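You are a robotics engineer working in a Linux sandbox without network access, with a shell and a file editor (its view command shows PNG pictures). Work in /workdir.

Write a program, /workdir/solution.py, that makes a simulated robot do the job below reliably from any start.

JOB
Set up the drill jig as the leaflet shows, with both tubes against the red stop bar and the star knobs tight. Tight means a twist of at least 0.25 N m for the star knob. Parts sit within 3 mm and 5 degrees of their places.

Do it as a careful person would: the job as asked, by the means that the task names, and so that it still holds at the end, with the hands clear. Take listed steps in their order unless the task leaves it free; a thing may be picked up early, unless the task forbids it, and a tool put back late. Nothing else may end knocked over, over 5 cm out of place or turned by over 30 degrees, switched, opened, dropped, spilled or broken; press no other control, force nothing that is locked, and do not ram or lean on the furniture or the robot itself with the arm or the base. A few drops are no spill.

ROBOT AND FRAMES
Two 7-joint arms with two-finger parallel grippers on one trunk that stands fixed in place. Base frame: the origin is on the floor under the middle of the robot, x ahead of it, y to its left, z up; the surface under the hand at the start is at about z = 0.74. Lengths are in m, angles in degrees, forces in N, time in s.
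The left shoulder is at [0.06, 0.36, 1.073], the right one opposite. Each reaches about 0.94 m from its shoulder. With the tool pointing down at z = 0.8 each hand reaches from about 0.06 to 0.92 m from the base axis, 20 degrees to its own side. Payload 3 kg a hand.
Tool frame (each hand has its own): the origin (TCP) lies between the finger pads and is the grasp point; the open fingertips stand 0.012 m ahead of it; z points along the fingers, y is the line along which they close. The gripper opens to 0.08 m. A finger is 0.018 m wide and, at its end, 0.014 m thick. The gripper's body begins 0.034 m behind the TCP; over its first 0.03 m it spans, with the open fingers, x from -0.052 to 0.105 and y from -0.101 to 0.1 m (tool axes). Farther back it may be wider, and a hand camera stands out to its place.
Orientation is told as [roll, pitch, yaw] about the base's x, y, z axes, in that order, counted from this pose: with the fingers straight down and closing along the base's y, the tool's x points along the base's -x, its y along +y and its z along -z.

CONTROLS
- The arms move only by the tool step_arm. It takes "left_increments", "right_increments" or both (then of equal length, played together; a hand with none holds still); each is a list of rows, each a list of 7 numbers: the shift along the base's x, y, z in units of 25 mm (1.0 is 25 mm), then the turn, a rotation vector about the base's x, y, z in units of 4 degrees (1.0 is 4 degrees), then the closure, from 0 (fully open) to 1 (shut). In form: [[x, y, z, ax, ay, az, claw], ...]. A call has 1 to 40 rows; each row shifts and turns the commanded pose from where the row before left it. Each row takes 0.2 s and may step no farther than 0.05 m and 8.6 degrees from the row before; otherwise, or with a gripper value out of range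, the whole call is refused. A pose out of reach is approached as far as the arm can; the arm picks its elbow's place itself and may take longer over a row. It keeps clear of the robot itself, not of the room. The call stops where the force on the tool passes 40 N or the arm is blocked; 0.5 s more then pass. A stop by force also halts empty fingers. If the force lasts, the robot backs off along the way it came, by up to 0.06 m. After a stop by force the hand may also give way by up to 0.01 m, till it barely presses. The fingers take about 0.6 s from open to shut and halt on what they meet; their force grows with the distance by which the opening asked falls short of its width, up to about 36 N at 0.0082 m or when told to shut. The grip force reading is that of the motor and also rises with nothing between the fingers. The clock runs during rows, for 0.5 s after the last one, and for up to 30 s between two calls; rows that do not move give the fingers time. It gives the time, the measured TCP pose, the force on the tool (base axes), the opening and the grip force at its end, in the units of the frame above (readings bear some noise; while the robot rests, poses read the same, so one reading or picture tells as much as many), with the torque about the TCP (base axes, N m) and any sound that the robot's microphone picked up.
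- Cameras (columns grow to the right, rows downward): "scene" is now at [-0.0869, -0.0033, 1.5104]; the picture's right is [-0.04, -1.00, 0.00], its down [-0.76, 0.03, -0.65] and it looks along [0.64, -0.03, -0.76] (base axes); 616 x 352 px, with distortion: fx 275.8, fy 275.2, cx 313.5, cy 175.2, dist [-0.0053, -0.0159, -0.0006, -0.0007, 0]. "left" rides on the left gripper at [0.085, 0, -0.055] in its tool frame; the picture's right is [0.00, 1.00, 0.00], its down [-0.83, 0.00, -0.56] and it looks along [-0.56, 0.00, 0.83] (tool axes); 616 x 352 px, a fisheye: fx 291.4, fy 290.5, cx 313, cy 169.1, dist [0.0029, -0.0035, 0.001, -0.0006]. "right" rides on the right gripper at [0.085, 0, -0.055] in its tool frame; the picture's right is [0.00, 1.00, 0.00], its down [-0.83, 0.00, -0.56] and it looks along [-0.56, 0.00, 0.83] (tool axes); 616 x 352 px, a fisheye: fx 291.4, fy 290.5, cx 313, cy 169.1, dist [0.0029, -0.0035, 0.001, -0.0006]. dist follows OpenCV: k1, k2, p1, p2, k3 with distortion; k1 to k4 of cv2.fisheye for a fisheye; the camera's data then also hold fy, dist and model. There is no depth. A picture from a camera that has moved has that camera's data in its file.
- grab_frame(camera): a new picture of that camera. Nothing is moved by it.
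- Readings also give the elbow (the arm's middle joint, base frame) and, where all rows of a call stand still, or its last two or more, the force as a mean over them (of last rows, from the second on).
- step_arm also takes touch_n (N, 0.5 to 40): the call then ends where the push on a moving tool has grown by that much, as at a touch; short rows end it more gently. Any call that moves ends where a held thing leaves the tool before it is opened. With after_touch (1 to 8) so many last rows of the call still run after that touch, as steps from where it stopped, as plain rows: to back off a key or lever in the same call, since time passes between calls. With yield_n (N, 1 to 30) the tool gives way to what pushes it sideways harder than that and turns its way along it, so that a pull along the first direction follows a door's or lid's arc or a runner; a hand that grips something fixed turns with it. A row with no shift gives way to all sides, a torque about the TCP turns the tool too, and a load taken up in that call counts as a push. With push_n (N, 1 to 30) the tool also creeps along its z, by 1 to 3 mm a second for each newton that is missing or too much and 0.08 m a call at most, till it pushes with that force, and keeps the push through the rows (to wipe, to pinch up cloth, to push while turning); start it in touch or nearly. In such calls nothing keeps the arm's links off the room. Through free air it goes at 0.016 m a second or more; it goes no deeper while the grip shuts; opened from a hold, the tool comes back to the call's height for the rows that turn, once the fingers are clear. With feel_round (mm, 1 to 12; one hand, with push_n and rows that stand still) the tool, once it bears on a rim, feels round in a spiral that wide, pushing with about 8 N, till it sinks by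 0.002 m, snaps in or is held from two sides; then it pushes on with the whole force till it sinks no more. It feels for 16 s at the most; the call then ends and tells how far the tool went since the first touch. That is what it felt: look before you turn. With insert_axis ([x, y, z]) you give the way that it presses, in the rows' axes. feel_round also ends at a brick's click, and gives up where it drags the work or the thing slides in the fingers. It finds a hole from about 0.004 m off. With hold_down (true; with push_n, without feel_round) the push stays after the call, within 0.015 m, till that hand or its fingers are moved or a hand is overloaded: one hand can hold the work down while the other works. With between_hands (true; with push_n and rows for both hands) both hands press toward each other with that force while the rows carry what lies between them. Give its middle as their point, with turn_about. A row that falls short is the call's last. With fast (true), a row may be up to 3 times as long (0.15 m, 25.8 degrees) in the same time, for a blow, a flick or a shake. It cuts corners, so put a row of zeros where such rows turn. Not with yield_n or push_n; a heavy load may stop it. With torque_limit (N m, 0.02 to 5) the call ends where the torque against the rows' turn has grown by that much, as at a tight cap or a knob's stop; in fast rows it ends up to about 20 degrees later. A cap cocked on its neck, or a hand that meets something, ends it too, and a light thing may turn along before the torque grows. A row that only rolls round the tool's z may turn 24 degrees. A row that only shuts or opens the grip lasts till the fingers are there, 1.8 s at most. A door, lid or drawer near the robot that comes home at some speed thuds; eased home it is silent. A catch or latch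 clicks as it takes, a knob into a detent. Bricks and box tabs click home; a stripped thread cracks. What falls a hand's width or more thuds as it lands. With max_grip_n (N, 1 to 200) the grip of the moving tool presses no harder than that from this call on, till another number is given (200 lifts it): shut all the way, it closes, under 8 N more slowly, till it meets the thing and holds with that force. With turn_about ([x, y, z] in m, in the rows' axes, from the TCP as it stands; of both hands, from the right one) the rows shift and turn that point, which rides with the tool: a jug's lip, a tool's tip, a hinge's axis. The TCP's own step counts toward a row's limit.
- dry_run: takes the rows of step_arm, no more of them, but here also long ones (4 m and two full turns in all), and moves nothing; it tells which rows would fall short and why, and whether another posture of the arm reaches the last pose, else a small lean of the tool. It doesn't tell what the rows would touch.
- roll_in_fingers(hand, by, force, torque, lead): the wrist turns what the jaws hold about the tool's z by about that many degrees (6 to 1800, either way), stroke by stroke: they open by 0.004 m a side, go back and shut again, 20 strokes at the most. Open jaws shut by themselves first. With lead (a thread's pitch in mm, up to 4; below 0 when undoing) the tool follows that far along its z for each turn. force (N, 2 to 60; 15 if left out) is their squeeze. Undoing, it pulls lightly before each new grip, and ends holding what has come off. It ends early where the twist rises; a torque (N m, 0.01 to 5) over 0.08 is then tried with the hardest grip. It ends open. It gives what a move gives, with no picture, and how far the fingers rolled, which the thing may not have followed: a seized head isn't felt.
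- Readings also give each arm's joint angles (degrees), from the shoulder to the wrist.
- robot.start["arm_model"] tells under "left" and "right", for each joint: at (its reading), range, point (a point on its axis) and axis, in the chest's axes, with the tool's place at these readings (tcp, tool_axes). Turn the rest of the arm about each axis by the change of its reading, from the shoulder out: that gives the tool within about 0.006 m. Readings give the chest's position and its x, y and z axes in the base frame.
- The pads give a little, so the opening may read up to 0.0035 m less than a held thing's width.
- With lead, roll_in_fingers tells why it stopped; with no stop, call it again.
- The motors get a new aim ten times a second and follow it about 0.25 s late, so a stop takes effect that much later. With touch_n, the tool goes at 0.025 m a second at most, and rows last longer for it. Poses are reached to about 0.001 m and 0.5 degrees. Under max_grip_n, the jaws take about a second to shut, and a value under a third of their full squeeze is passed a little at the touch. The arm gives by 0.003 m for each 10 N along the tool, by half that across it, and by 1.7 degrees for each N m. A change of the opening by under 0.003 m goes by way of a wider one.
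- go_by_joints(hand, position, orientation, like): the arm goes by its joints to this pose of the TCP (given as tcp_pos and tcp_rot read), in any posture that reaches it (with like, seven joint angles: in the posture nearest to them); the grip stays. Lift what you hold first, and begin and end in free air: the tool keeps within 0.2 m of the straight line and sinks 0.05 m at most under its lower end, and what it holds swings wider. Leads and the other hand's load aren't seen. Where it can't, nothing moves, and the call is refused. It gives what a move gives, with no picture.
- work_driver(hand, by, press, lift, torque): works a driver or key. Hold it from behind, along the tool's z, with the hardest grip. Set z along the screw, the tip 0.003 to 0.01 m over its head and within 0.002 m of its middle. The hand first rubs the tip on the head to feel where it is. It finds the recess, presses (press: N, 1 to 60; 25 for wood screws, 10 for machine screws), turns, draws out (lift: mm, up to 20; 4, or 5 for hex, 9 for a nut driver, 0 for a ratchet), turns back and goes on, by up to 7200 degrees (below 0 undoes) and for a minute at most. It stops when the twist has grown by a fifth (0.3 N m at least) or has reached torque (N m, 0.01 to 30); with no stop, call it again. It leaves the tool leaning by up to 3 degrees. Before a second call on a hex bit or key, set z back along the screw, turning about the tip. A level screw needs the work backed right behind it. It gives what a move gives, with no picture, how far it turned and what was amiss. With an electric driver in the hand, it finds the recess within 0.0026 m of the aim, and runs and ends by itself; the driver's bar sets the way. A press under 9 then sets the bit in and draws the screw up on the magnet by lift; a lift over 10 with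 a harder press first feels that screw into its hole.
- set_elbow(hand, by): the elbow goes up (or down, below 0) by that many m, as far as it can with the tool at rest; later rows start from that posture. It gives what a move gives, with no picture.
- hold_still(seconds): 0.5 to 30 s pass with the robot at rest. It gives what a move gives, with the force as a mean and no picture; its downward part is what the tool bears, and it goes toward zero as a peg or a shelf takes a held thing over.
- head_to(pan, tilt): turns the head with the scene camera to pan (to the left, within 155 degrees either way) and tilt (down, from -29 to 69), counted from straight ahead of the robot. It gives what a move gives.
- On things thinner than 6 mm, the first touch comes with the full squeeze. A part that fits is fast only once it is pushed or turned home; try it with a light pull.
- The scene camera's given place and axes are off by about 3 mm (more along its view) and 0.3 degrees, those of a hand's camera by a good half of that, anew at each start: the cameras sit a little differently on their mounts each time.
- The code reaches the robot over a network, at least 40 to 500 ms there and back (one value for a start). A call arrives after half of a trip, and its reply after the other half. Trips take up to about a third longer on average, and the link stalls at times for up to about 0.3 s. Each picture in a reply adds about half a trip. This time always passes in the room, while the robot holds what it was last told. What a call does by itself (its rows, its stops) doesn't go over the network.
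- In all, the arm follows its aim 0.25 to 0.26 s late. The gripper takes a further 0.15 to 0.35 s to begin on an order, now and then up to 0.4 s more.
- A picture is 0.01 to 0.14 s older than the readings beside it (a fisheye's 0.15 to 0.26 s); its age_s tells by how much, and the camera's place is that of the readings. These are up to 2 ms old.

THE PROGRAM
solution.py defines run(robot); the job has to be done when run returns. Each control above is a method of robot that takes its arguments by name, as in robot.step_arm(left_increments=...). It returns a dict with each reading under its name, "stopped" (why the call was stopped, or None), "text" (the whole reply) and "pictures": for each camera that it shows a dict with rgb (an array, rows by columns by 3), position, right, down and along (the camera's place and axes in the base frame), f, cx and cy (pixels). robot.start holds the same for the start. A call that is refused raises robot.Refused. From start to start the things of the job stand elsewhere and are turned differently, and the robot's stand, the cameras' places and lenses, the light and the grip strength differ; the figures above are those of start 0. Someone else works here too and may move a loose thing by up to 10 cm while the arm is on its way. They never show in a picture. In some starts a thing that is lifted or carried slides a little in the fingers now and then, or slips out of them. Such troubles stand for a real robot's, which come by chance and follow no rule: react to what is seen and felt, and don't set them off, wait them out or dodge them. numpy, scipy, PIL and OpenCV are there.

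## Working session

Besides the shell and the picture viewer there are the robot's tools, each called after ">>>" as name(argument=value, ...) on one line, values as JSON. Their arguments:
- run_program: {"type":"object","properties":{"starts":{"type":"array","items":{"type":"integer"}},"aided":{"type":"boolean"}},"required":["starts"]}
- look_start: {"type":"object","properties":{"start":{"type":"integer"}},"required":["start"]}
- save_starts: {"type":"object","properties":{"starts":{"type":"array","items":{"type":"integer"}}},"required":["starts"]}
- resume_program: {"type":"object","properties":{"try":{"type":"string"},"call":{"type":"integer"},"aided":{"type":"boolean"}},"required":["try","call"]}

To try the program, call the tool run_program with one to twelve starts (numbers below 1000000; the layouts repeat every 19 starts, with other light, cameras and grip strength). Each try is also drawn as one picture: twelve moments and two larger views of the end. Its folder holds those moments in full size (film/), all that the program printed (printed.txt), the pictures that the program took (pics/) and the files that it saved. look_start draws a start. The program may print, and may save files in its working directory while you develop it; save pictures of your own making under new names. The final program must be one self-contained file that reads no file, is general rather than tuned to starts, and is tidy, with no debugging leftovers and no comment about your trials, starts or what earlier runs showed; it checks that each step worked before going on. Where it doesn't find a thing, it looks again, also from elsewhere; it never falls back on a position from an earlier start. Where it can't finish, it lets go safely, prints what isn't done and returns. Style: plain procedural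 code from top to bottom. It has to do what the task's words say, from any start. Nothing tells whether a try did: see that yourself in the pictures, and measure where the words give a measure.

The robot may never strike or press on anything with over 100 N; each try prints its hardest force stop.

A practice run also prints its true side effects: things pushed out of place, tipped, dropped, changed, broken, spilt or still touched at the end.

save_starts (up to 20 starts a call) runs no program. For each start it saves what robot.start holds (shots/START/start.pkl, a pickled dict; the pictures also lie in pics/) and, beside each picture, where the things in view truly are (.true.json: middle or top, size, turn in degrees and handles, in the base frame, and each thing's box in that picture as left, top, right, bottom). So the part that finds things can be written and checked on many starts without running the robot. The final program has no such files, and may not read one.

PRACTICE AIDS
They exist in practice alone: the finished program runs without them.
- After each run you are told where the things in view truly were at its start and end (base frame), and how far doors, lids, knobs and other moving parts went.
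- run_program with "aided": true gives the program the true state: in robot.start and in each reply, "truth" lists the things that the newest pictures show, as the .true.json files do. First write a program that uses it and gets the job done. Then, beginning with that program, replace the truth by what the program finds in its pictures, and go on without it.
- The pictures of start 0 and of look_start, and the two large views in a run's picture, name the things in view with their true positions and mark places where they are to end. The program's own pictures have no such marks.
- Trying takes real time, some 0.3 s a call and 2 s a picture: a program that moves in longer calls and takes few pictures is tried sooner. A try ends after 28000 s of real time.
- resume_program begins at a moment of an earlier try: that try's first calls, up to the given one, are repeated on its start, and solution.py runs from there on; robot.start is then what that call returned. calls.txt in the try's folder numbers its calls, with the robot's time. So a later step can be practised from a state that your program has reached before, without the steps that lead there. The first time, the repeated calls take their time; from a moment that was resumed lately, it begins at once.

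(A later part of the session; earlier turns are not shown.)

```bash
cd /workdir; ls; ls src dev; wc -l src/*.py; cat src/10_geometry.py src/20_camera.py src/25_room.py
```

```text
dev
my
pics
runs
shots
solution.py
src
start0
dev:
build.sh
cal3.pkl
data.py
exp_survey.py
fit.py
run14.sh
slips.py
sol.py
t1.py
t10.py
t11.py
t12.py
t13.py
t14.py
t15.py
t16.py
t17.py
t18.py
t2.py
t3.py
t4.py
t5.py
t6.py
t7.py
t8.py
t9.py
trace.py
vis.py
xlib.py

src:
10_geometry.py
20_camera.py
25_room.py
30_arm.py
35_find.py
40_setup.py
50_plan.py
60_handle.py
70_job.py
  266 src/10_geometry.py
  214 src/20_camera.py
   57 src/25_room.py
  228 src/30_arm.py
  189 src/35_find.py
  146 src/40_setup.py
  143 src/50_plan.py
  210 src/60_handle.py
   50 src/70_job.py
 1503 total
"""Sets up the drill jig as its leaflet shows.

Order: four saddles, stop bar, two tubes, two straps, two black bushes, two brass bushes, two
star knobs. Things are found by fitting their known shapes to camera pictures. Poses are 4 x 4
matrices in metres; shapes are given in millimetres.
"""
import itertools
import math

import cv2
import numpy as np
from scipy.spatial import ConvexHull
from scipy.spatial.transform import Rotation

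MM = 0.001
CELL = 2 * MM
HANDS = ("left", "right")
SIDE = {"left": 1, "right": -1}
DOWN = np.diag([-1.0, 1.0, -1.0, 1.0])

# What the program knows at the moment: the last readings, calibration, and the things found.
world = {}


# ---------------------------------------------------------------------------- poses

def shift(x=0.0, y=0.0, z=0.0):
    pose = np.eye(4)
    pose[:3, 3] = x, y, z
    return pose


def spin(vector):
    """The pose turned by a rotation vector in radians."""
    pose = np.eye(4)
    pose[:3, :3] = cv2.Rodrigues(np.asarray(vector, float))[0]
    return pose


def turn(axis, degrees):
    return spin(np.eye(3)["xyz".index(axis)] * math.radians(degrees))


def inverse(pose):
    return np.linalg.inv(pose)


def apply(pose, points):
    return points @ pose[:3, :3].T + pose[:3, 3]


def placed_at(pose, place):
    pose = pose.copy()
    pose[:3, 3] = place
    return pose


def turn_between(a, b):
    """The rotation vector in degrees (base axes) that takes pose a to pose b."""
    return Rotation.from_matrix(b[:3, :3] @ a[:3, :3].T).as_rotvec(degrees=True)


def length(vector):
    return float(np.linalg.norm(vector))


def unit(vectors):
    return vectors / (np.linalg.norm(vectors, axis=-1, keepdims=True) + 1e-12)


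def angle(a, b):
    return math.degrees(math.acos(np.clip(unit(a) @ unit(b), -1, 1)))


def heading(vector):
    return math.degrees(math.atan2(vector[1], vector[0]))


# ---------------------------------------------------------------------------- shapes

def prism(outline, low, high, axis=2, smooth=False):
    """An outline drawn out along an axis: its edges, and the planes of its convex hull."""
    outline = np.array(outline, float)
    following = np.roll(outline, -1, 0)
    if np.sum(outline[:, 0] * following[:, 1] - outline[:, 1] * following[:, 0]) < 0:
        outline = outline[::-1]
    axes = np.roll(np.eye(3), 2 - axis, axis=0)
    foot, top = (np.c_[outline, np.full(len(outline), z)] @ axes * MM for z in (low, high))
    run = np.roll(foot, -1, 0) - foot
    walls = unit(np.cross(run, axes[2]))
    edges = []
    for i, wall in enumerate(walls):
        edges.append((foot[i], foot[i] + run[i], wall, -axes[2], False))
        edges.append((top[i], top[i] + run[i], wall, axes[2], False))
        edges.append((foot[i], top[i], wall, walls[i - 1], smooth))
    hull = ConvexHull(outline * MM).equations
    return {"edges": edges, "corners": np.vstack([foot, top]),
            "normals": np.vstack([hull[:, :2] @ axes[:2], -axes[2], axes[2]]),
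            "offsets": np.r_[-hull[:, 2], -low * MM, high * MM]}


def block(x0, x1, y0, y1, z0, z1):
    return prism([(x0, y0), (x1, y0), (x1, y1), (x0, y1)], z0, z1)


def circle(a, b, radius, sides, lobe=0.0):
    around = np.arange(sides) * 2 * np.pi / sides
    radius = radius + lobe * np.cos(6 * around)
    return np.c_[a + radius * np.cos(around), b + radius * np.sin(around)]


def rod(a, b, radius, low, high, axis=2, sides=24):
    return prism(circle(a, b, radius, sides), low, high, axis, smooth=True)


def rim(outline, level, axis=2, facing=1):
    """A line on a flat face, such as the mouth of a hole."""
    axes = np.roll(np.eye(3), 2 - axis, axis=0)
    points = np.c_[outline, np.full(len(outline), level)] @ axes * MM
    normal = facing * axes[2]
    return {"edges": [(points[i - 1], points[i], normal, normal, False) for i in range(len(points))]}


def inside(solids, points):
    found = np.zeros(len(points), bool)
    for solid in solids:
        found |= (points @ solid["normals"].T < solid["offsets"]).all(1)
    return found


def hidden(solids, eye, points):
    """Which points the solids hide from the eye."""
    found = np.zeros(len(points), bool)
    ways = unit(eye - points)
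    for solid in solids:
        room = solid["offsets"] - 0.2 * MM - points @ solid["normals"].T
        slope = ways @ solid["normals"].T
        slope[np.abs(slope) < 1e-9] = 1e-9
        crossing = room / slope
        found |= np.where(slope < 0, crossing, 0).max(1).clip(0) < np.where(slope > 0, crossing, 9).min(1)
    return found


def shape(pieces, spacing=2.0):
    """Solids and rims as one shape, with points spread along the edges that can be seen."""
    solids = [piece for piece in pieces if "normals" in piece]
    samples = []
    for piece in pieces:
        rows = []
        for start, end, face_a, face_b, smooth in piece["edges"]:
            count = max(1, round(length(end - start) / MM / spacing))
            rows += [np.r_[start + (i + 0.5) / count * (end - start), unit(end - start), face_a, face_b, smooth]
                     for i in range(count)]
        rows = np.array(rows)
        if "normals" in piece:
            others = [solid for solid in solids if solid is not piece]
            points, a, b = rows[:, :3], rows[:, 6:9], rows[:, 9:12]
            rows = rows[~(inside(others, points + (a - b) * 0.1 * MM) | inside(others, points + (b - a) * 0.1 * MM))]
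        samples.append(rows)
    rows = np.vstack(samples)
    corners = np.vstack([solid["corners"] for solid in solids])
    middle = (corners.min(0) + corners.max(0)) / 2
    return {"points": rows[:, :3], "ways": rows[:, 3:6], "face_a": rows[:, 6:9], "face_b": rows[:, 9:12],
            "smooth": rows[:, 12] > 0, "solids": solids, "corners": corners, "middle": middle,
            "radius": np.linalg.norm(corners - middle, axis=1).max()}


def skin(solids, spacing):
    """Points all over the surface of the solids."""
    points = []
    for solid in solids:
        for a, b, c in solid["corners"][ConvexHull(solid["corners"]).simplices]:
            count = math.ceil(max(length(b - a), length(c - a), length(c - b)) / (spacing * MM))
            points += [a + (i * (b - a) + j * (c - a)) / count
                       for i in range(count + 1) for j in range(count + 1 - i)]
    points = np.array(points)
    corners = np.vstack([solid["corners"] for solid in solids])
    return np.vstack([corners, points[np.unique(np.round(points / (spacing * MM)), axis=0, return_index=True)[1]]])


def eyelets(apart):
    return [piece for y in (-apart, apart) for piece in (rod(0, y, 6.75, 0, 8), rim(circle(0, y, 3.5, 12), 8))]


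# A part's z points up as it sits in the jig and its y runs along its length.
BUSH = shape([rod(0, 0, 9.2, 11.5, 23), rod(0, 0, 5.8, 0, 11.5), rim(circle(0, 0, 3, 12), 23)])
SHAPES = {
    "saddle": shape([prism([(0, 0), (15 * s, 0), (15 * s, 30), (13.5 * s, 30), (0, 16.5)], -12, 12, 0)
                     for s in (1, -1)] + eyelets(20.6)),
    "stop bar": shape([block(-8, 8, -50, 50, 0, 44.5)] + eyelets(55.6), 3),
    "tube": shape([rod(0, 0, 12.5, -100, 100, 1, 32), rim(circle(0, 0, 10.5, 24), 100, 1),
                   rim(circle(0, 0, 10.5, 24), -100, 1, -1)], 4),
    "strap": shape([block(-13, 13, -49, 49, 4, 16)]
                   + [prism([(a * s, 0), (b * s, 0), (c * s, 4), (a * s, 4)], -13, 13, 0)
                      for s in (1, -1) for a, b, c in ((49, 44.6, 40.6), (19, 23.4, 27.4))]
                   + [rim(circle(0, y, radius, 16), level, 2, facing) for level, facing in ((16, 1), (4, -1))
                      for y, radius in ((-34, 6.3), (0, 4.3), (34, 6.3))], 3),
    "black bush": BUSH,
    "brass bush": BUSH,
    "star knob": shape([prism(circle(0, 0, 17.4, 48, -1.15), 25, 34.5, smooth=True),
                        prism(circle(0, 0, 15.6, 48, -1.05), 34.5, 37, smooth=True), rod(0, 0, 7, 0, 25)]),
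}


def resting(form, attitude):
    """The pose in which the shape, so turned, lies on the plane z = 0 with its middle over the origin."""
    x, y, _ = apply(attitude, form["middle"])
    return shift(-x, -y, -apply(attitude, form["corners"])[:, 2].min()) @ attitude


MATERIALS = {"stop bar": "red", "strap": "blue", "tube": "steel", "star knob": "black", "saddle": "grey",
             "brass bush": "brass", "black bush": "black", "plate": "grey", "small rack": "steel", "tube rack": "grey",
             "leaflet": "white"}
COUNTS = {"stop bar": 1, "strap": 2, "tube": 2, "star knob": 2, "saddle": 4, "brass bush": 2, "black bush": 2}

# The ways in which a part can lie, as turns about its y axis, each with the turn about the vertical
# after which it looks the same again. The first is the way it sits in the jig.
LIES = {kind: [(resting(SHAPES[kind], turn("y", tip)), repeat) for tip, repeat in ways] for kind, ways in {
    "saddle": ((0, 180), (90, 360), (180, 180)),
    "stop bar": ((0, 180), (90, 360), (180, 180)),
    "tube": ((0, 180),),
    "strap": ((0, 180), (90, 360), (180, 180)),
    "black bush": ((0, 1), (90, 360), (180, 1)),
    "brass bush": ((0, 1), (90, 360), (180, 1)),
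    "star knob": ((0, 60), (75, 360), (180, 60))}.items()}

# The base plate has its origin in the middle of its top face, and its y points to the stop bar.
PLATE_THICKNESS = 16
PLATE = shape([block(-80, 80, -145, 145, -PLATE_THICKNESS, 0)]
              + [rod(0, y, 4, 0, 70, sides=16) for y in (-42, 42)]
              + [rod(x * s, y, 2.5, 0, 11, sides=10) for s in (1, -1)
                 for x, y in ((13.4, 80), (54.6, 80), (13.4, -80), (54.6, -80), (55.6, 108.5))]
              + [rod(70 * s, 135 * t, 6, 0, 4, sides=12) for s in (1, -1) for t in (1, -1)], 4)
SMALL_RACK = shape([block(-50, 10, -89, 89, 0, 5), block(10, 50, -89, 89, 0, 15)]
                   + [rim(circle(30, y, 6.5, 12), 15) for y in (-75, -25, 25, 75)]
                   + [rod(-31, y, 3, 5, 17, sides=8) for y in (-40, 40)]
                   + [rod(-35, y, 5, 5, 8, sides=12) for y in (-77, 77)], 5)
TUBE_RACK = shape([block(-57, 57, -68.5, 68.5, 0, 4)] + [rod(x, 0, 4.5, 4, 7, sides=12) for x in (-49, 49)]
                  + [prism([(z, s * x) for z, x in profile], y, y + 11, 1) for y in (-65, 54) for s in (1, -1)
                     for profile in ([(4, 53), (27, 53), (27, 44.7), (12.3, 30), (4, 30)],
                                     [(4, 0), (27, 0), (27, 15.3), (12.3, 30), (4, 30)])], 5)
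LEAFLET = shape([prism([(0, 0), (0, 3), (262, 143), (0, 180)], -210, 210, 1)], 10)
LEAFLET_FOOT = shape([block(0, 16, -210, 210, 0, 1)], 10)
BINS_BEHIND, BINS_HEIGHT = 0.288, 0.16
SHAPES.update({"plate": PLATE, "small rack": SMALL_RACK, "tube rack": TUBE_RACK, "leaflet": LEAFLET})


def fingers(opening):
    half = opening / MM / 2
    return [prism([(s * half, 12.3), (s * (half + 14.5), 12.3), (s * (half + 14.5), -4.5), (s * half, -4.5)],
                  -9, 9, 0) for s in (1, -1)] + [
            prism([(s * (half + 4), -4.5), (s * (half + 14.5), 10), (s * (half + 26), -21), (s * (half + 26), -35),
                   (s * (half + 4), -35)], -10.5, 10.5, 0) for s in (1, -1)]


# The gripper's body, the box on its back, the camera and the wrist, in the tool frame.
HAND_BODY = [prism([(-34, -19), (-34, 19), (-100, 32), (-126, 32), (-126, -32), (-100, -32)], -103, 103, 1),
             block(-53, -25, -19, 19, -82, -41),
             prism([(-46, 92), (-65, 106), (-80, 87), (-60, 72)], -15, 15, 1),
             rod(0, 0, 46, -200, -105, sides=12), block(-30, 30, 0, 92, -162, -116)]
FINGERTIP = 0.0123
PAD_CENTRE = 0.0045
CAMERA_PLACE = np.array([0.085, 0.0, -0.055])
CAMERA_VIEW = np.array([-0.562, 0.0, 0.827])


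# ---------------------------------------------------------------------------- pictures

def project(picture, points):
    """Pixel places of points given in the base frame."""
    x, y, z = np.moveaxis((points - picture["pose"][:3, 3]) @ picture["pose"][:3, :3], -1, 0)
    k = picture["dist"]
    if picture["model"] == "fisheye":
        off = np.hypot(x, y) + 1e-12
        theta = np.arctan2(off, z)
        t2 = theta * theta
        scale = theta * (1 + t2 * (k[0] + t2 * (k[1] + t2 * (k[2] + t2 * k[3])))) / off
        u, v = x * scale, y * scale
    else:
        a, b = x / np.maximum(z, MM), y / np.maximum(z, MM)
        r2 = np.minimum(a * a + b * b, 3)
        scale = 1 + r2 * (k[0] + r2 * (k[1] + r2 * k[4]))
        u = a * scale + 2 * k[2] * a * b + k[3] * (r2 + 2 * a * a)
        v = b * scale + k[2] * (r2 + 2 * b * b) + 2 * k[3] * a * b
    return np.stack([picture["cx"] + picture["f"] * u, picture["cy"] + picture["fy"] * v], -1)


def sample(image, pixels, how=cv2.INTER_LINEAR):
    """The image's values at pixel places of any layout; zero outside the image."""
    flat = pixels.reshape(-1, 2).astype(np.float32)
    padded = np.vstack([flat, np.zeros((-len(flat) % 256, 2), np.float32)]).reshape(-1, 256, 2)
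    values = cv2.remap(image, padded, None, how)
    return values.reshape(-1, *image.shape[2:])[:len(flat)].reshape(*pixels.shape[:-1], *image.shape[2:])


def silhouette(picture, solids, pose, grow=0):
    mask = np.zeros(picture["rgb"].shape[:2], np.uint8)
    for solid in solids:
        half = len(solid["corners"]) // 2
        ends = [np.arange(2 * half), np.r_[np.roll(np.arange(half), 1), np.roll(np.arange(half), 1) + half]]
        corners = apply(pose, solid["corners"])
        lines = [(corners[ends[0]], corners[ends[1]]), (corners[:half], corners[half:])]
        points = np.vstack([a + (b - a) * s for a, b in lines for s in np.arange(6) / 6])
        points = points[(points - picture["pose"][:3, 3]) @ picture["pose"][:3, 2] > 0]
        if len(points):
            cv2.fillConvexPoly(mask, cv2.convexHull(np.round(project(picture, points) * 8).astype(np.int32)), 1, shift=3)
    if grow:
        mask = cv2.dilate(mask, cv2.getStructuringElement(cv2.MORPH_ELLIPSE, (2 * grow + 1,) * 2))
    return mask > 0


def develop(raw, camera):
    """A picture with its corrected pose, its edge and colour maps, and the area free of the hand."""
    picture = {key: raw[key] for key in ("rgb", "f", "fy", "cx", "cy", "dist", "model")}
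    given = np.eye(4)
    given[:3] = np.array([raw["right"], raw["down"], raw["along"], raw["position"]]).T
    picture.update(camera=camera, given=given, pose=world["bias"][camera] @ given @ world["mount"][camera])
    rows, columns = np.indices(raw["rgb"].shape[:2])
    free = (np.minimum(rows, rows.max() - rows) > 3) & (np.minimum(columns, columns.max() - columns) > 3)
    if camera in HANDS:
        free &= np.hypot(columns - raw["cx"], rows - raw["cy"]) < raw["f"]
        free &= ~silhouette(picture, fingers(opening(camera)) + HAND_BODY[:1], tool_pose(camera), 3)
    picture["free"] = free.astype(np.float32)
    return analyse(picture)


def edge_map(tone):
    """Edges as vectors of twice their normal's angle, of a length from 0 to 1."""
    soft = cv2.GaussianBlur(tone, (0, 0), 0.6)
    gx, gy = (cv2.Sobel(soft, cv2.CV_32F, *order) / 8 for order in ((1, 0), (0, 1)))
    tensor = np.dstack([(gx * gx - gy * gy).sum(2), (2 * gx * gy).sum(2), (gx * gx + gy * gy).sum(2)])
    tensor = cv2.GaussianBlur(tensor, (0, 0), 0.8)
    return tensor[..., :2] / (tensor[..., 2:] + 25)


def analyse(picture):
    rgb = picture["rgb"].astype(np.float32)
    # Changes of hue count for more than changes of brightness, which may be mere shadows.
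    tone = 100 * np.log(rgb + 25)
    picture["tone"] = 3 * tone - 2 * tone.mean(2, keepdims=True)
    picture["edges"] = edge_map(picture["tone"]) * picture["free"][..., None]

    # Colours are measured against the bench's wood, which takes out the light and the colour cast.
    logs = np.log(cv2.GaussianBlur(rgb, (0, 0), 0.8) + 6)
    colour = np.dstack([logs[..., 0] - logs[..., 1], logs[..., 1] - logs[..., 2], logs.mean(2)])
    wood = ((np.abs(colour[..., 0] - 0.27) < 0.17) & (np.abs(colour[..., 1] - 0.45) < 0.25)
            & (colour[..., 2] > 3.8) & (picture["free"] > 0))
    if wood.mean() > 0.08:
        world["wood"][picture["camera"]] = np.median(colour[wood], axis=0)
    reference = world["wood"].get(picture["camera"], np.array([0.25, 0.42, 4.6]))
    picture["colour"] = (colour - reference).astype(np.float32)
    return picture


def ramp(values, zero, one):
    return np.clip((values - zero) / (one - zero), 0, 1)


def colour_map(picture, name):
    """How much each pixel looks like the named material, from 0 to 1."""
    if name not in picture:
        red, yellow, light = np.moveaxis(picture["colour"], -1, 0)
        plain = ramp(np.abs(red + 0.15), 0.35, 0.22) * ramp(yellow, -0.6, -0.48)
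        grey = plain * ramp(yellow, -0.06, -0.2)
        picture[name] = picture["free"] * {
            "not wood": lambda: 1 - ramp(np.abs(red), 0.16, 0.08) * ramp(np.abs(yellow), 0.22, 0.12),
            "red": lambda: ramp(red, 0.25, 0.45),
            "blue": lambda: ramp(red, -0.5, -0.7) * ramp(yellow, -0.4, -0.55),
            "grey": lambda: grey,
            "steel": lambda: grey * ramp(light, -0.95, -0.6),
            "white": lambda: grey * ramp(light, -0.05, 0.15),
            "black": lambda: plain * ramp(light, -0.35, -0.6) * ramp(yellow, 0.0, -0.15),
            "brass": lambda: ramp(yellow - 0.8 * red.clip(0), 0.04, 0.09) * ramp(np.abs(red), 0.3, 0.2),
        }[name]().astype(np.float32)
    return picture[name]


# ---------------------------------------------------------------------------- fitting shapes to pictures

def seen_edges(picture, form, pose, cover=()):
    """The shape's edge points in view: places, pixels, outward pixel normals, and which lie on the outline."""
    eye = picture["pose"][:3, 3]
    local_eye = apply(inverse(pose), eye)
    front_a, front_b = (np.sum((local_eye - form["points"]) * form[face], 1) > 0 for face in ("face_a", "face_b"))
    chosen = np.nonzero(np.where(form["smooth"], front_a != front_b, front_a | front_b))[0]
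    chosen = chosen[~hidden(form["solids"], local_eye, form["points"][chosen])]
    points = apply(pose, form["points"][chosen])
    keep = np.ones(len(points), bool)
    for other, other_pose in cover:
        back = inverse(other_pose)
        keep &= ~hidden(other["solids"], apply(back, eye), apply(back, points))
    chosen, points = chosen[keep], points[keep]
    pixels = project(picture, points)
    along = project(picture, points + form["ways"][chosen] @ pose[:3, :3].T * 0.2 * MM) - pixels
    normals = unit(np.c_[-along[:, 1], along[:, 0]])
    outward = (form["face_a"][chosen] + form["face_b"][chosen]) @ pose[:3, :3].T
    flip = np.sum((project(picture, points + outward * 0.2 * MM) - pixels) * normals, 1) < 0
    normals[flip] *= -1
    return points, pixels, normals, (front_a != front_b)[chosen]


def nearest_edges(picture, pixels, normals, reach):
    """How far along each normal the picture's edge lies, and how far it can be trusted."""
    steps = np.arange(-reach - 1, reach + 1.01, 0.5)
    line = pixels[:, None] + steps[None, :, None] * normals[:, None]
    across = np.c_[-normals[:, 1], normals[:, 0]][:, None]
    profile = sum(sample(picture["tone"], line + s * across, cv2.INTER_CUBIC) for s in (-1, 0, 1)) / 3
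    slope = np.linalg.norm(profile[:, 2:] - profile[:, :-2], axis=2)
    middle = slope[:, 1:-1]
    merit = middle * (middle >= slope[:, 2:]) * (middle >= slope[:, :-2]) * np.exp(-0.5 * (steps[2:-2] / reach) ** 2)
    best, row = merit.argmax(1), np.arange(len(pixels))
    before, peak, after = slope[row, best], slope[row, best + 1], slope[row, best + 2]
    offset = steps[best + 2] + 0.25 * np.clip((before - after) / (before - 2 * peak + after - 1e-6), -1, 1)
    usable = sample(picture["free"], pixels + offset[:, None] * normals) > 0.99
    return offset, ramp(peak, 2, 14) * usable * (merit.max(1) > 0)


def edge_equations(picture, form, pose, reach, cover):
    """Weighted equations between small shifts of the shape's points and the edges in the picture."""
    points, pixels, normals, _ = seen_edges(picture, form, pose, cover)
    usable = sample(picture["free"], pixels) > 0.99 if len(points) else np.zeros(0, bool)
    if not usable.any():
        return np.zeros((0, 3)), np.zeros((0, 3)), np.zeros(0), np.zeros(0)
    points, pixels, normals = points[usable], pixels[usable], normals[usable]
    offset, trust = nearest_edges(picture, pixels, normals, reach)
    gains = np.stack([np.sum((project(picture, points + step * 0.1 * MM) - pixels) * normals, 1) * 10
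                      for step in np.eye(3)], 1)
    return points, gains, offset, trust


def motion_gains(points, gains, centre, axes):
    """Pixels per millimetre along, and per degree about, three axes through a centre."""
    return np.c_[gains @ axes, np.cross(points - centre, gains) @ axes / MM * math.radians(1)]


def moved(pose, centre, axes, motion):
    return shift(*(centre + axes @ motion[:3] * MM)) @ spin(np.radians(axes @ motion[3:])) @ shift(*-centre) @ pose


def solve(rows, offset, trust, reach, spread, so_far):
    """One robust step; spread tells how far each unknown may be expected to move in all."""
    stiffness = np.diag(4 / (np.asarray(spread, float) + 1e-4) ** 2)
    step = np.zeros(len(so_far))
    for scale in (reach, reach / 2, reach / 4, reach / 4):
        weighted = rows.T * (trust / (1 + ((offset - rows @ step) / scale) ** 2))
        step = np.linalg.solve(weighted @ rows + stiffness, weighted @ offset - stiffness @ so_far)
    return step


def align(pictures, form, pose, spread, reaches=(4, 3, 2, 2), axes=np.eye(3), cover=()):
    """Moves the pose onto the edges in the pictures. Spread: mm along and degrees about the axes."""
    total = np.zeros(6)
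    for reach in reaches:
        centre = apply(pose, form["middle"])
        points, gains, offset, trust = (np.concatenate(part) for part in
                                        zip(*[edge_equations(p, form, pose, reach, cover) for p in pictures]))
        step = solve(motion_gains(points, gains, centre, axes), offset, trust, reach, spread, total)
        pose = moved(pose, centre, axes, step)
        total += step
    return pose


def likeness(picture, form, pose, material, offsets=np.zeros((1, 3)), cover=()):
    """For each offset of the pose: how well the edges agree, the colour inside and outside, and the share in view."""
    _, pixels, normals, outline = seen_edges(picture, form, pose, cover)
    if outline.sum() < 8:
        return np.zeros((4, len(offsets)))
    if len(offsets) > 1:
        pixels, normals, outline = (part[::len(outline) // 120 + 1] for part in (pixels, normals, outline))
    centre = apply(pose, form["middle"])
    pixels = pixels + (project(picture, centre + offsets) - project(picture, centre))[:, None]
    doubled = np.c_[normals[:, 0] ** 2 - normals[:, 1] ** 2, 2 * normals[:, 0] * normals[:, 1]]
    weight = np.where(outline, 1.0, 0.5) * (sample(picture["free"], pixels) > 0.99)
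    edge = np.sum(np.sum(sample(picture["edges"], pixels) * doubled, 2) * weight, 1) / (weight.sum(1) + 5)
    paint = colour_map(picture, material)
    share = weight * outline
    inner, outer = (np.sum(sample(paint, pixels + s * normals) * share, 1) / (share.sum(1) + 3) for s in (-2.5, 3.0))
    return np.array([edge, inner, outer, (weight > 0).mean(1)])


# ---------------------------------------------------------------------------- room for the hand

MARGINS = (0, 2, 4, 6, 8, 12)
BODY_POINTS = np.vstack([skin(HAND_BODY[:3], 7), skin(HAND_BODY[3:], 14)])
FINGER_POINTS = skin(fingers(0.02), 4)


def cells_of(points):
    """Row and column of each point in the maps of heights."""
    corner = world["plate"][:2, 3] - (0.45, 0.8)
    return np.clip(np.round((points[..., :2] - corner) / CELL).astype(int), 0, (499, 799))


def places_of(cells):
    return world["plate"][:2, 3] - (0.45, 0.8) + cells * CELL


def height_maps(things):
    """How high the things reach over each cell of the bench, once for each margin round them."""
    heights = np.full((500, 800), world["table"], np.float32)
    heights[cells_of(world["plate"][:3, 3] + BINS_BEHIND)[0]:] += BINS_HEIGHT
    for thing in things:
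        pose = thing["pose"]
        for solid in SHAPES[thing["kind"]]["solids"]:
            span = cells_of(apply(pose, solid["corners"]))
            box = tuple(slice(low, high + 1) for low, high in zip(span.min(0), span.max(0)))
            normals = solid["normals"] @ pose[:3, :3].T
            room = solid["offsets"] + normals @ pose[:3, 3] - places_of(np.dstack(np.mgrid[box])) @ normals[:, :2].T
            slope = np.where(np.abs(normals[:, 2]) < 1e-6, 1e-6, normals[:, 2])
            top, bottom = (room / slope)[..., slope > 0].min(-1), (room / slope)[..., slope < 0].max(-1)
            heights[box] = np.maximum(heights[box], np.where(top > bottom, top, 0))
    return [cv2.dilate(heights, cv2.getStructuringElement(cv2.MORPH_ELLIPSE, (margin + 1,) * 2)) for margin in MARGINS]


def room_under(points, heights):
    rows, columns = cells_of(points).T
    return points[:, 2] - heights[rows, columns]


def hand_points(width):
    spread = FINGER_POINTS + np.sign(FINGER_POINTS) * (0, width / 2 - 0.01, 0)
    return np.vstack([spread, BODY_POINTS])


def clearance(pose, width, maps):
    """By how many millimetres sideways the hand, so far open, clears the things; below zero where it meets one."""
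    points = apply(pose, hand_points(width))
    lowest = points[:, 2] - np.where(np.arange(len(points)) < len(FINGER_POINTS), 1, 3) * MM
    rows, columns = cells_of(points).T
    clear = -1
    for margin, heights in zip(MARGINS, maps):
        if (lowest < heights[rows, columns]).any():
            break
        clear = margin
    return clear
```

```bash
cd /workdir; cat src/30_arm.py src/35_find.py
```

```text
# ---------------------------------------------------------------------------- readings and simple moves

def order(control, **arguments):
    """Calls one of the robot's controls and keeps its readings."""
    reply = getattr(world["robot"], control)(**arguments)
    if "left_tcp_pos" in reply:
        world["reading"] = reply
    return reply


def tool_pose(hand):
    pose = shift(*world["reading"][hand + "_tcp_pos"])
    pose[:3, :3] = Rotation.from_euler("xyz", world["reading"][hand + "_tcp_rot"], degrees=True).as_matrix()
    return world["bias"][hand] @ pose @ DOWN


def opening(hand):
    return world["reading"][hand + "_opening"]


def joints(hand):
    return np.array(world["reading"][hand + "_joint angles"])


def take_picture(camera):
    return develop(order("grab_frame", camera=camera)["pictures"][camera], camera)


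def row(hand, move=(0, 0, 0), rotation=(0, 0, 0)):
    return [float(v) for v in (*np.divide(move, 0.025), *np.divide(rotation, 4), world["claw"][hand])]


def rows_through(hand, poses, stride=0.04):
    rows, here = [], tool_pose(hand)
    for pose in poses:
        move, rotation = pose[:3, 3] - here[:3, 3], turn_between(here, pose)
        count = max(1, math.ceil(length(move) / stride), math.ceil(length(rotation) / 8))
        rows += [row(hand, move / count, rotation / count)] * count
        here = pose
    return rows


def play(hand, rows, **options):
    """Runs the rows; returns why they were stopped, or None."""
    for first in range(0, len(rows), 40):
        stopped = order("step_arm", **{hand + "_increments": rows[first:first + 40]}, **options)["stopped"]
        if stopped:
            return stopped
    return None


def arrived(hand, pose, within=6 * MM):
    here = tool_pose(hand)
    return length(here[:3, 3] - pose[:3, 3]) < within and length(turn_between(here, pose)) < 3


def glide(hand, *poses, stride=0.04, rest=0, **options):
    """Moves in straight lines through the poses; tells whether the last one was reached."""
    stopped = play(hand, rows_through(hand, poses, stride) + [row(hand)] * rest, **options)
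    return not stopped and arrived(hand, poses[-1])


def settle(hand, pose, within=0.6 * MM, tries=5):
    """Takes out the millimetre or two by which a move misses its aim."""
    for _ in range(tries):
        here = tool_pose(hand)
        miss, twist = pose[:3, 3] - here[:3, 3], turn_between(here, pose)
        if length(miss[:2]) < within and abs(miss[2]) < 2 * within and length(twist) < 0.6:
            break
        if length(miss) > 0.01 or length(twist) > 5 or play(hand, [row(hand, 0.7 * miss, 0.7 * twist)]):
            break


def set_opening(hand, width):
    world["claw"][hand] = float(np.clip(1 - width / 0.08, 0, 1))
    play(hand, [row(hand)] * 2)


def in_reach(hand, *poses):
    rows, here = [], tool_pose(hand)
    for pose in poses:
        rows.append(row(hand, pose[:3, 3] - here[:3, 3], turn_between(here, pose)))
        here = pose
    try:
        return "every row is in reach" in order("dry_run", **{hand + "_increments": rows})
    except world["robot"].Refused:
        return False


# ---------------------------------------------------------------------------- the arm's postures

def arm_chain(hand, angles):
    """For rows of joint angles: the tool's axes and place, and each joint's axis and place."""
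    arm = world["arms"][hand]
    rotation, offset = np.tile(np.eye(3), (len(angles), 1, 1)), np.zeros((len(angles), 3)) + world["chest"]
    axes, points = [], []
    for axis, point, change in zip(unit(np.array(arm["axis"])), arm["point"], np.radians(angles - arm["at"]).T):
        axes.append(rotation @ axis)
        points.append(rotation @ point + offset)
        cross = np.cross(np.eye(3), axis)
        rotation = rotation @ (np.eye(3) + np.sin(change)[:, None, None] * cross
                               + (1 - np.cos(change))[:, None, None] * (cross @ cross))
        offset = points[-1] - rotation @ point
    return (rotation @ np.transpose(arm["tool_axes"]), rotation @ arm["tcp"] + offset,
            np.stack(axes, 1), np.stack(points, 1))


def reach_from(hand, poses, angles):
    """Bends each row of joint angles toward its pose; returns them and what they miss in metres."""
    low, high = np.transpose(world["arms"][hand]["range"])
    angles, misses = angles.copy(), np.ones(len(angles))
    for _ in range(30):
        busy = misses > 0.2 * MM
        if not busy.any():
            break
        rotation, place, axes, points = arm_chain(hand, angles[busy])
        twist = Rotation.from_matrix(poses[busy, :3, :3] @ rotation.transpose(0, 2, 1)).as_rotvec()
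        miss = np.c_[poses[busy, :3, 3] - place, 0.2 * twist]
        gains = np.concatenate([np.cross(axes, place[:, None] - points), 0.2 * axes], 2)
        gains *= np.where((angles[busy] <= low + 3) | (angles[busy] >= high - 3), 0.2, 1)[..., None]
        step = gains @ np.linalg.solve(gains.transpose(0, 2, 1) @ gains + 2e-4 * np.eye(6), miss[..., None])
        step = np.degrees(step[..., 0])
        step /= np.maximum(1, np.abs(step).max(1, keepdims=True) / 25)
        angles[busy], misses[busy] = np.clip(angles[busy] + step, low + 3, high - 3), np.linalg.norm(miss, axis=1)
    return angles, misses


def postures(hand, poses):
    """The easiest joint angles for each pose, and their strain (infinite when out of reach)."""
    poses = np.array(poses)
    arm = world["arms"][hand]
    low, high = np.transpose(arm["range"])
    shoulder = np.array(arm["point"][0]) + world["chest"]
    away = poses[:, :3, 3] - shoulder
    bearing = np.degrees(np.arctan2(away[:, 1], away[:, 0])) * arm["axis"][0][2]
    seeds = []
    for swing in (0, -50, 50):
        seed = np.tile([0.0, 15, swing, 125, 0, 40, (low[6] + high[6]) / 2], (len(poses), 1))
        seed[:, 0] = bearing - swing
        rotation, _, axes, _ = arm_chain(hand, seed)
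        twist = Rotation.from_matrix(poses[:, :3, :3] @ rotation.transpose(0, 2, 1)).as_rotvec(degrees=True)
        seed[:, 6] = np.clip(seed[:, 6] + np.sum(twist * axes[:, 6], 1), low[6] + 10, high[6] - 10)
        seeds.append(seed)
    angles, miss = reach_from(hand, np.tile(poses, (len(seeds), 1, 1)), np.vstack(seeds))
    rotation, place, _, points = arm_chain(hand, angles)
    room = np.minimum(angles - low, high - angles)
    stretch = np.linalg.norm(points[:, 4] - shoulder, axis=1)
    strain = (3 * (ramp(room, 25, 3) ** 2).sum(1) + 3 * ramp(stretch, 0.69, 0.72) ** 2
              + (angles[:, 2] / 70) ** 2 + (angles[:, 4] / 80) ** 2)
    wrist_room = np.minimum(*[room_under(p, world["maps"][-1]) for p in (points[:, 4], (points[:, 4] + points[:, 3]) / 2)])
    strain[(miss > MM) | (stretch > 0.714) | (wrist_room < 0.07)] = np.inf
    strain, angles = strain.reshape(len(seeds), -1), angles.reshape(len(seeds), -1, 7)
    best, each = strain.argmin(0), np.arange(len(poses))
    return angles[best, each], strain[best, each]


def swing_to(hand, pose, like):
    """Goes to the pose by the joints, in a posture like the given one."""
    angles = reach_from(hand, pose[None], like[None])[0][0]
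    aim = inverse(world["bias"][hand]) @ pose @ DOWN
    try:
        order("go_by_joints", hand=hand, position=aim[:3, 3].tolist(), like=angles.tolist(),
              orientation=Rotation.from_matrix(aim[:3, :3]).as_euler("xyz", degrees=True).tolist())
    except world["robot"].Refused:
        return False
    return arrived(hand, pose)


def staging(pose, height):
    """The pose raised to the height and drawn back from the leaflet, where the hand can swing freely."""
    x, y, z = pose[:3, 3]
    return placed_at(pose, (min(x, world["plate"][0, 3] + 0.04), y, max(z, height)))


def withdraw(hand, height):
    here = tool_pose(hand)
    stage = staging(here, height)
    if not arrived(hand, stage):
        glide(hand, placed_at(here, (*here[:2, 3], stage[2, 3])), stage)


def go_to(hand, pose, like=None):
    """Takes the hand to the pose by a way above everything on the bench."""
    if like is None:
        angles, strain = postures(hand, [pose])
        if not np.isfinite(strain[0]):
            return False
        like = angles[0]
    make_way(hand)
    height = world["table"] + 0.2
    withdraw(hand, height)
    stage = staging(pose, height)
    return swing_to(hand, stage, like) and glide(hand, placed_at(pose, (*pose[:2, 3], stage[2, 3])), pose, rest=3)


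def park(hand):
    home = placed_at(DOWN, (0.42, 0.5 * SIDE[hand], 1.06))
    if not arrived(hand, home, 0.03):
        withdraw(hand, world["table"] + 0.24)
        if not swing_to(hand, home, postures(hand, [home])[0][0]):
            glide(hand, home)


def make_way(hand):
    park("right" if hand == "left" else "left")


def viewing(place, distance, attitude):
    """The tool pose with that attitude whose camera looks at the place from the distance."""
    return placed_at(attitude, place - attitude[:3, :3] @ (CAMERA_PLACE + distance * CAMERA_VIEW))


def look_at(hand, place, distance, attitude):
    """A picture of the place, in a list, with the tool as near to the attitude as reach and room allow."""
    outward = heading(place - np.array(world["arms"][hand]["point"][0]) - world["chest"])
    poses, costs = [], []
    for lean, yaw, nearer in itertools.product((0, 12, 24, 36, -12), (0, -25, 25), (1, 0.85)):
        leaning = turn("z", outward) @ turn("y", -lean) @ turn("z", yaw - outward) @ attitude
        poses.append(viewing(place, distance * nearer, leaning))
        costs.append(abs(lean) / 20 + abs(yaw) / 30 + 5 * (1 - nearer))
    angles, strain = postures(hand, poses)
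    costs = costs + strain + [np.inf if clearance(pose, opening(hand), world["maps"]) < 8 else 0 for pose in poses]
    for i in np.argsort(costs)[:2]:
        if np.isfinite(costs[i]) and go_to(hand, poses[i], angles[i]):
            return [take_picture(hand)]
    return []


# ---------------------------------------------------------------------------- finding things

LEAST_SCORE = {"stop bar": 0.5, "strap": 0.5, "tube": 0.6, "star knob": 0.52, "saddle": 0.48,
               "brass bush": 0.4, "black bush": 0.52}


def grid(reach, step, heights=(0,)):
    span = np.arange(-reach, reach + step / 2, step)
    return np.array(list(itertools.product(span, span, heights))) * MM


def footprint(solids, pose, half):
    """The solids seen from above, on a square of cells round the origin."""
    cells = np.zeros((2 * half + 1,) * 2, np.float32)
    for solid in solids:
        outline = np.round((apply(pose, solid["corners"])[:, 1::-1] / CELL + half) * 8).astype(np.int32)
        cv2.fillConvexPoly(cells, cv2.convexHull(outline), 1.0, shift=3)
    return cells


def top_view(pictures, material, height, area):
    """Colour and edges of all pictures, merged on a level plane over an area (two corners)."""
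    xs, ys = (np.arange(low, high, CELL, dtype=np.float32) for low, high in zip(*area))
    total, weights = np.zeros((len(xs), len(ys), 3), np.float32), np.full((len(xs), len(ys), 1), 1e-4, np.float32)
    for picture in pictures:
        eye = picture["pose"][:3, 3]
        span = 1.5 * (eye[2] - height)
        rows, columns = (slice(*np.searchsorted(v, (c - span, c + span))) for v, c in zip((xs, ys), eye))
        plane = np.stack(np.broadcast_arrays(xs[rows, None], ys[columns], height), -1)
        if min(plane.shape) < 3:
            continue
        pixels = project(picture, plane)
        weight = (sample(picture["free"], pixels) > 0.99) * ((eye[2] - height) / np.sum((plane - eye) ** 2, -1)) ** 4
        weight = cv2.erode(weight.astype(np.float32), np.ones((3, 3)))[..., None]
        total[rows, columns] += weight * np.dstack([sample(colour_map(picture, material), pixels),
                                                    edge_map(0.5 * sample(picture["tone"], pixels))])
        weights[rows, columns] += weight
    return total / weights


def spot(pictures, form, material, height, yaws, area, count):
    """Rough poses of a shape from its outline seen from above: the best few, as (score, x, y, height, yaw)."""
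    half = math.ceil(form["radius"] / CELL) + 6
    view = top_view(pictures, material, height, area)
    found = []
    for yaw in yaws:
        face = footprint(form["solids"], turn("z", yaw) @ shift(*-form["middle"]), half)
        ring = cv2.dilate(face, np.ones((9, 9))) - cv2.dilate(face, np.ones((3, 3)))
        edges = edge_map(20 * face[..., None].repeat(3, 2))
        inner, outer, *lines = (
            cv2.filter2D(view[..., layer], -1, kernel, borderType=cv2.BORDER_REPLICATE) for layer, kernel in
            ((0, face / face.sum()), (0, ring / ring.sum()), (1, edges[..., 0]), (2, edges[..., 1])))
        score = inner * (1 - 0.7 * outer + (2 if half > 40 else 0.5) * sum(lines) / np.hypot(*edges.T).sum())
        for i, j in np.argwhere((score > 0.15) & (score >= cv2.dilate(score, np.ones((7, 7))))):
            found.append((float(score[i, j]), area[0][0] + i * CELL, area[0][1] + j * CELL, height, yaw))
    best = []
    for item in sorted(found, reverse=True):
        if len(best) < count and all(math.dist(item[1:3], other[1:3]) > 0.016 for other in best):
            best.append(item)
    return best


def best_views(pictures, place, count=3):
    """The pictures that show the place largest and free of the hand, and a weight for each."""
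    around = place + np.array([(0, 0, 0), (1, 0, 0), (-1, 0, 0), (0, 1, 0), (0, -1, 0)]) * 0.015
    weights = []
    for picture in pictures:
        away = picture["pose"][:3, 3] - place
        weights.append(sample(picture["free"], project(picture, around)).mean() ** 2 * away[2] / length(away) ** 3)
    chosen = [i for i in np.argsort(weights)[::-1][:count] if weights[i] > 0.15 * max(weights)]
    return [pictures[i] for i in chosen], np.array([weights[i] for i in chosen])


def agreement(views, form, pose, material, offsets=np.zeros((1, 3)), cover=()):
    """How well the shape, at each offset from the pose, agrees with the weighted pictures: up to about 1."""
    total, weights = np.zeros(len(offsets)), 1e-6
    for picture, weight in zip(*views):
        edge, inner, outer, share = likeness(picture, form, pose, material, offsets, cover)
        total += weight * share * (0.7 * edge + 0.45 * (inner - 0.6 * outer)) * ramp(inner, -0.1, 0.35)
        weights += weight * np.maximum(share, 0.4)
    return total / weights


def bench_area():
    middle = world["plate"][:2, 3]
    return middle - (0.25, 0.595), middle + (0.3, 0.595)


def overlap(kind, pose, things):
    """Whether a part at this pose would take up the same room as one of the things."""
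    for thing in things:
        for (a, pose_a), (b, pose_b) in itertools.permutations(((kind, pose), (thing["kind"], thing["pose"]))):
            core = SHAPES[a]["middle"] + 0.7 * (SHAPES[a]["points"] - SHAPES[a]["middle"])
            if inside(SHAPES[b]["solids"], apply(inverse(pose_b) @ pose_a, core)).mean() > 0.12:
                return True
    return False


def find_fixture(pictures, kind, area):
    """Finds something that stands on the bench roughly square to the robot, and adds it to the things."""
    form, material = SHAPES[kind], MATERIALS[kind]
    outline = LEAFLET_FOOT if kind == "leaflet" else form
    level = world["table"] + np.ptp(outline["solids"][0]["corners"][:, 2])
    best = (0.35, None)
    for _, x, y, _, yaw in spot(pictures, outline, material, level, range(-20, 21, 2), area, 8):
        pose = shift(x, y, world["table"] - form["corners"][:, 2].min()) @ turn("z", yaw) @ shift(*-outline["middle"][:2])
        if not overlap(kind, pose, world["things"]):
            views = best_views(pictures, pose[:3, 3], 4)
            pose = align(views[0], form, pose, (10, 10, 0, 0, 0, 3))
            best = max(best, (agreement(views, form, pose, material)[0], pose), key=lambda item: item[0])
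    if best[1] is not None:
        world["things"].append({"kind": kind, "pose": best[1], "state": "fixed"})
    return best[1]


def floor_heights(place):
    """The heights of the topmost level faces at the place on which something can stand."""
    heights = {world["table"]}
    for thing in world["things"]:
        if thing["state"] == "fixed" and thing["kind"] != "leaflet":
            local = apply(inverse(thing["pose"]), np.r_[place[:2], 0])[:2]
            for solid in SHAPES[thing["kind"]]["solids"]:
                low, high = solid["corners"].min(0), solid["corners"].max(0)
                if min(high[:2] - low[:2]) > 0.03 and all((local > low[:2]) & (local < high[:2])):
                    heights.add(thing["pose"][2, 3] + high[2])
    return sorted(heights)[-2:]


def cover_near(things, place):
    """The parts close enough to the place to hide some of it."""
    return [(SHAPES[thing["kind"]], thing["pose"]) for thing in things if thing["state"] != "fixed"
            and length(thing["pose"][:2, 3] - place[:2]) < SHAPES[thing["kind"]]["radius"] + 0.04]


def fit_part(pictures, kind, x, y, cover):
    """The best pose of a part near a spot, in whichever way it may lie, with its score."""
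    form, material = SHAPES[kind], MATERIALS[kind]
    offsets = grid(6, 1.5) if form["radius"] < 0.03 else grid(9, 1.8)
    views = best_views(pictures, np.array([x, y, world["table"] + 0.015]))
    found = []
    for lie, (rest, repeat) in enumerate(LIES[kind]):
        guesses = []
        for floor, yaw in itertools.product(floor_heights((x, y)), range(0, repeat, 10 if lie == 0 else 20)):
            pose = shift(x, y, floor) @ turn("z", yaw) @ rest
            scores = agreement((views[0][:2], views[1][:2]), form, pose, material, offsets, cover)
            guesses.append((scores.max(), shift(*offsets[scores.argmax()]) @ pose))
        for _, pose in sorted(guesses, key=lambda guess: -guess[0])[:2]:
            pose = align(views[0], form, pose, (4, 4, 0, 0, 0, 10), (4, 3, 2, 2), cover=cover)
            found.append((agreement(views, form, pose, material, cover=cover)[0] - 0.03 * bool(lie), pose))
    return max(found, key=lambda item: item[0])


def fit_tube(pictures, x, y, z, yaw):
    """The best pose of a tube near a rough one, level or with one end raised, with its score."""
    form = SHAPES["tube"]
    views = best_views(pictures, np.array([x, y, z]), 5)
    found = []
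    for slope in (0, -10, 10):
        pose = shift(x, y, z) @ turn("z", yaw) @ turn("x", slope)
        offsets = np.array(list(itertools.product(range(-6, 7, 2), range(-16, 17, 2), range(-8, 13, 4)))) * MM
        offsets = offsets @ pose[:3, :3].T
        pose = shift(*offsets[agreement(views, form, pose, "steel", offsets).argmax()]) @ pose
        pose = align(views[0], form, pose, (5, 10, 8, 6, 0, 4), (5, 4, 3, 2, 2), pose[:3, :3])
        found.append((agreement(views, form, pose, "steel")[0], pose))
    return max(found, key=lambda item: item[0])


def find_parts(pictures, kind, count, area, others):
    """Up to so many parts of a kind in the area, apart from the other things."""
    form, material = SHAPES[kind], MATERIALS[kind]
    rest, repeat = LIES[kind][0]
    heights = (0.013, 0.028) if kind == "tube" else (0.7 * form["corners"][:, 2].max(),)
    spots = [item for height in heights for item in
             spot(pictures, form, material, world["table"] + height, range(0, repeat, 4 if kind == "tube" else 12), area, 40)]
    found = []
    for _, x, y, z, yaw in sorted(spots, reverse=True):
        rough = shift(x, y, z if kind == "tube" else floor_heights((x, y))[-1]) @ turn("z", yaw) @ rest
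        if len(found) < count + 6 and not overlap(kind, rough, others):
            found.append(fit_tube(pictures, x, y, z, yaw) if kind == "tube" else
                         fit_part(pictures, kind, x, y, cover_near(others, (x, y))))
    world["debug"] = sorted([round(float(f[0]), 2) for f in found])[::-1], [round(s[0], 2) for s in spots[:count + 3]]
    chosen = []
    for score, pose in sorted(found, key=lambda item: -item[0]):
        on_bench = all((pose[:2, 3] > bench_area()[0]) & (pose[:2, 3] < bench_area()[1]))
        if score > LEAST_SCORE[kind] and on_bench and len(chosen) < count and not overlap(kind, pose, others + chosen):
            chosen.append({"kind": kind, "pose": pose, "state": "loose"})
    return chosen
```

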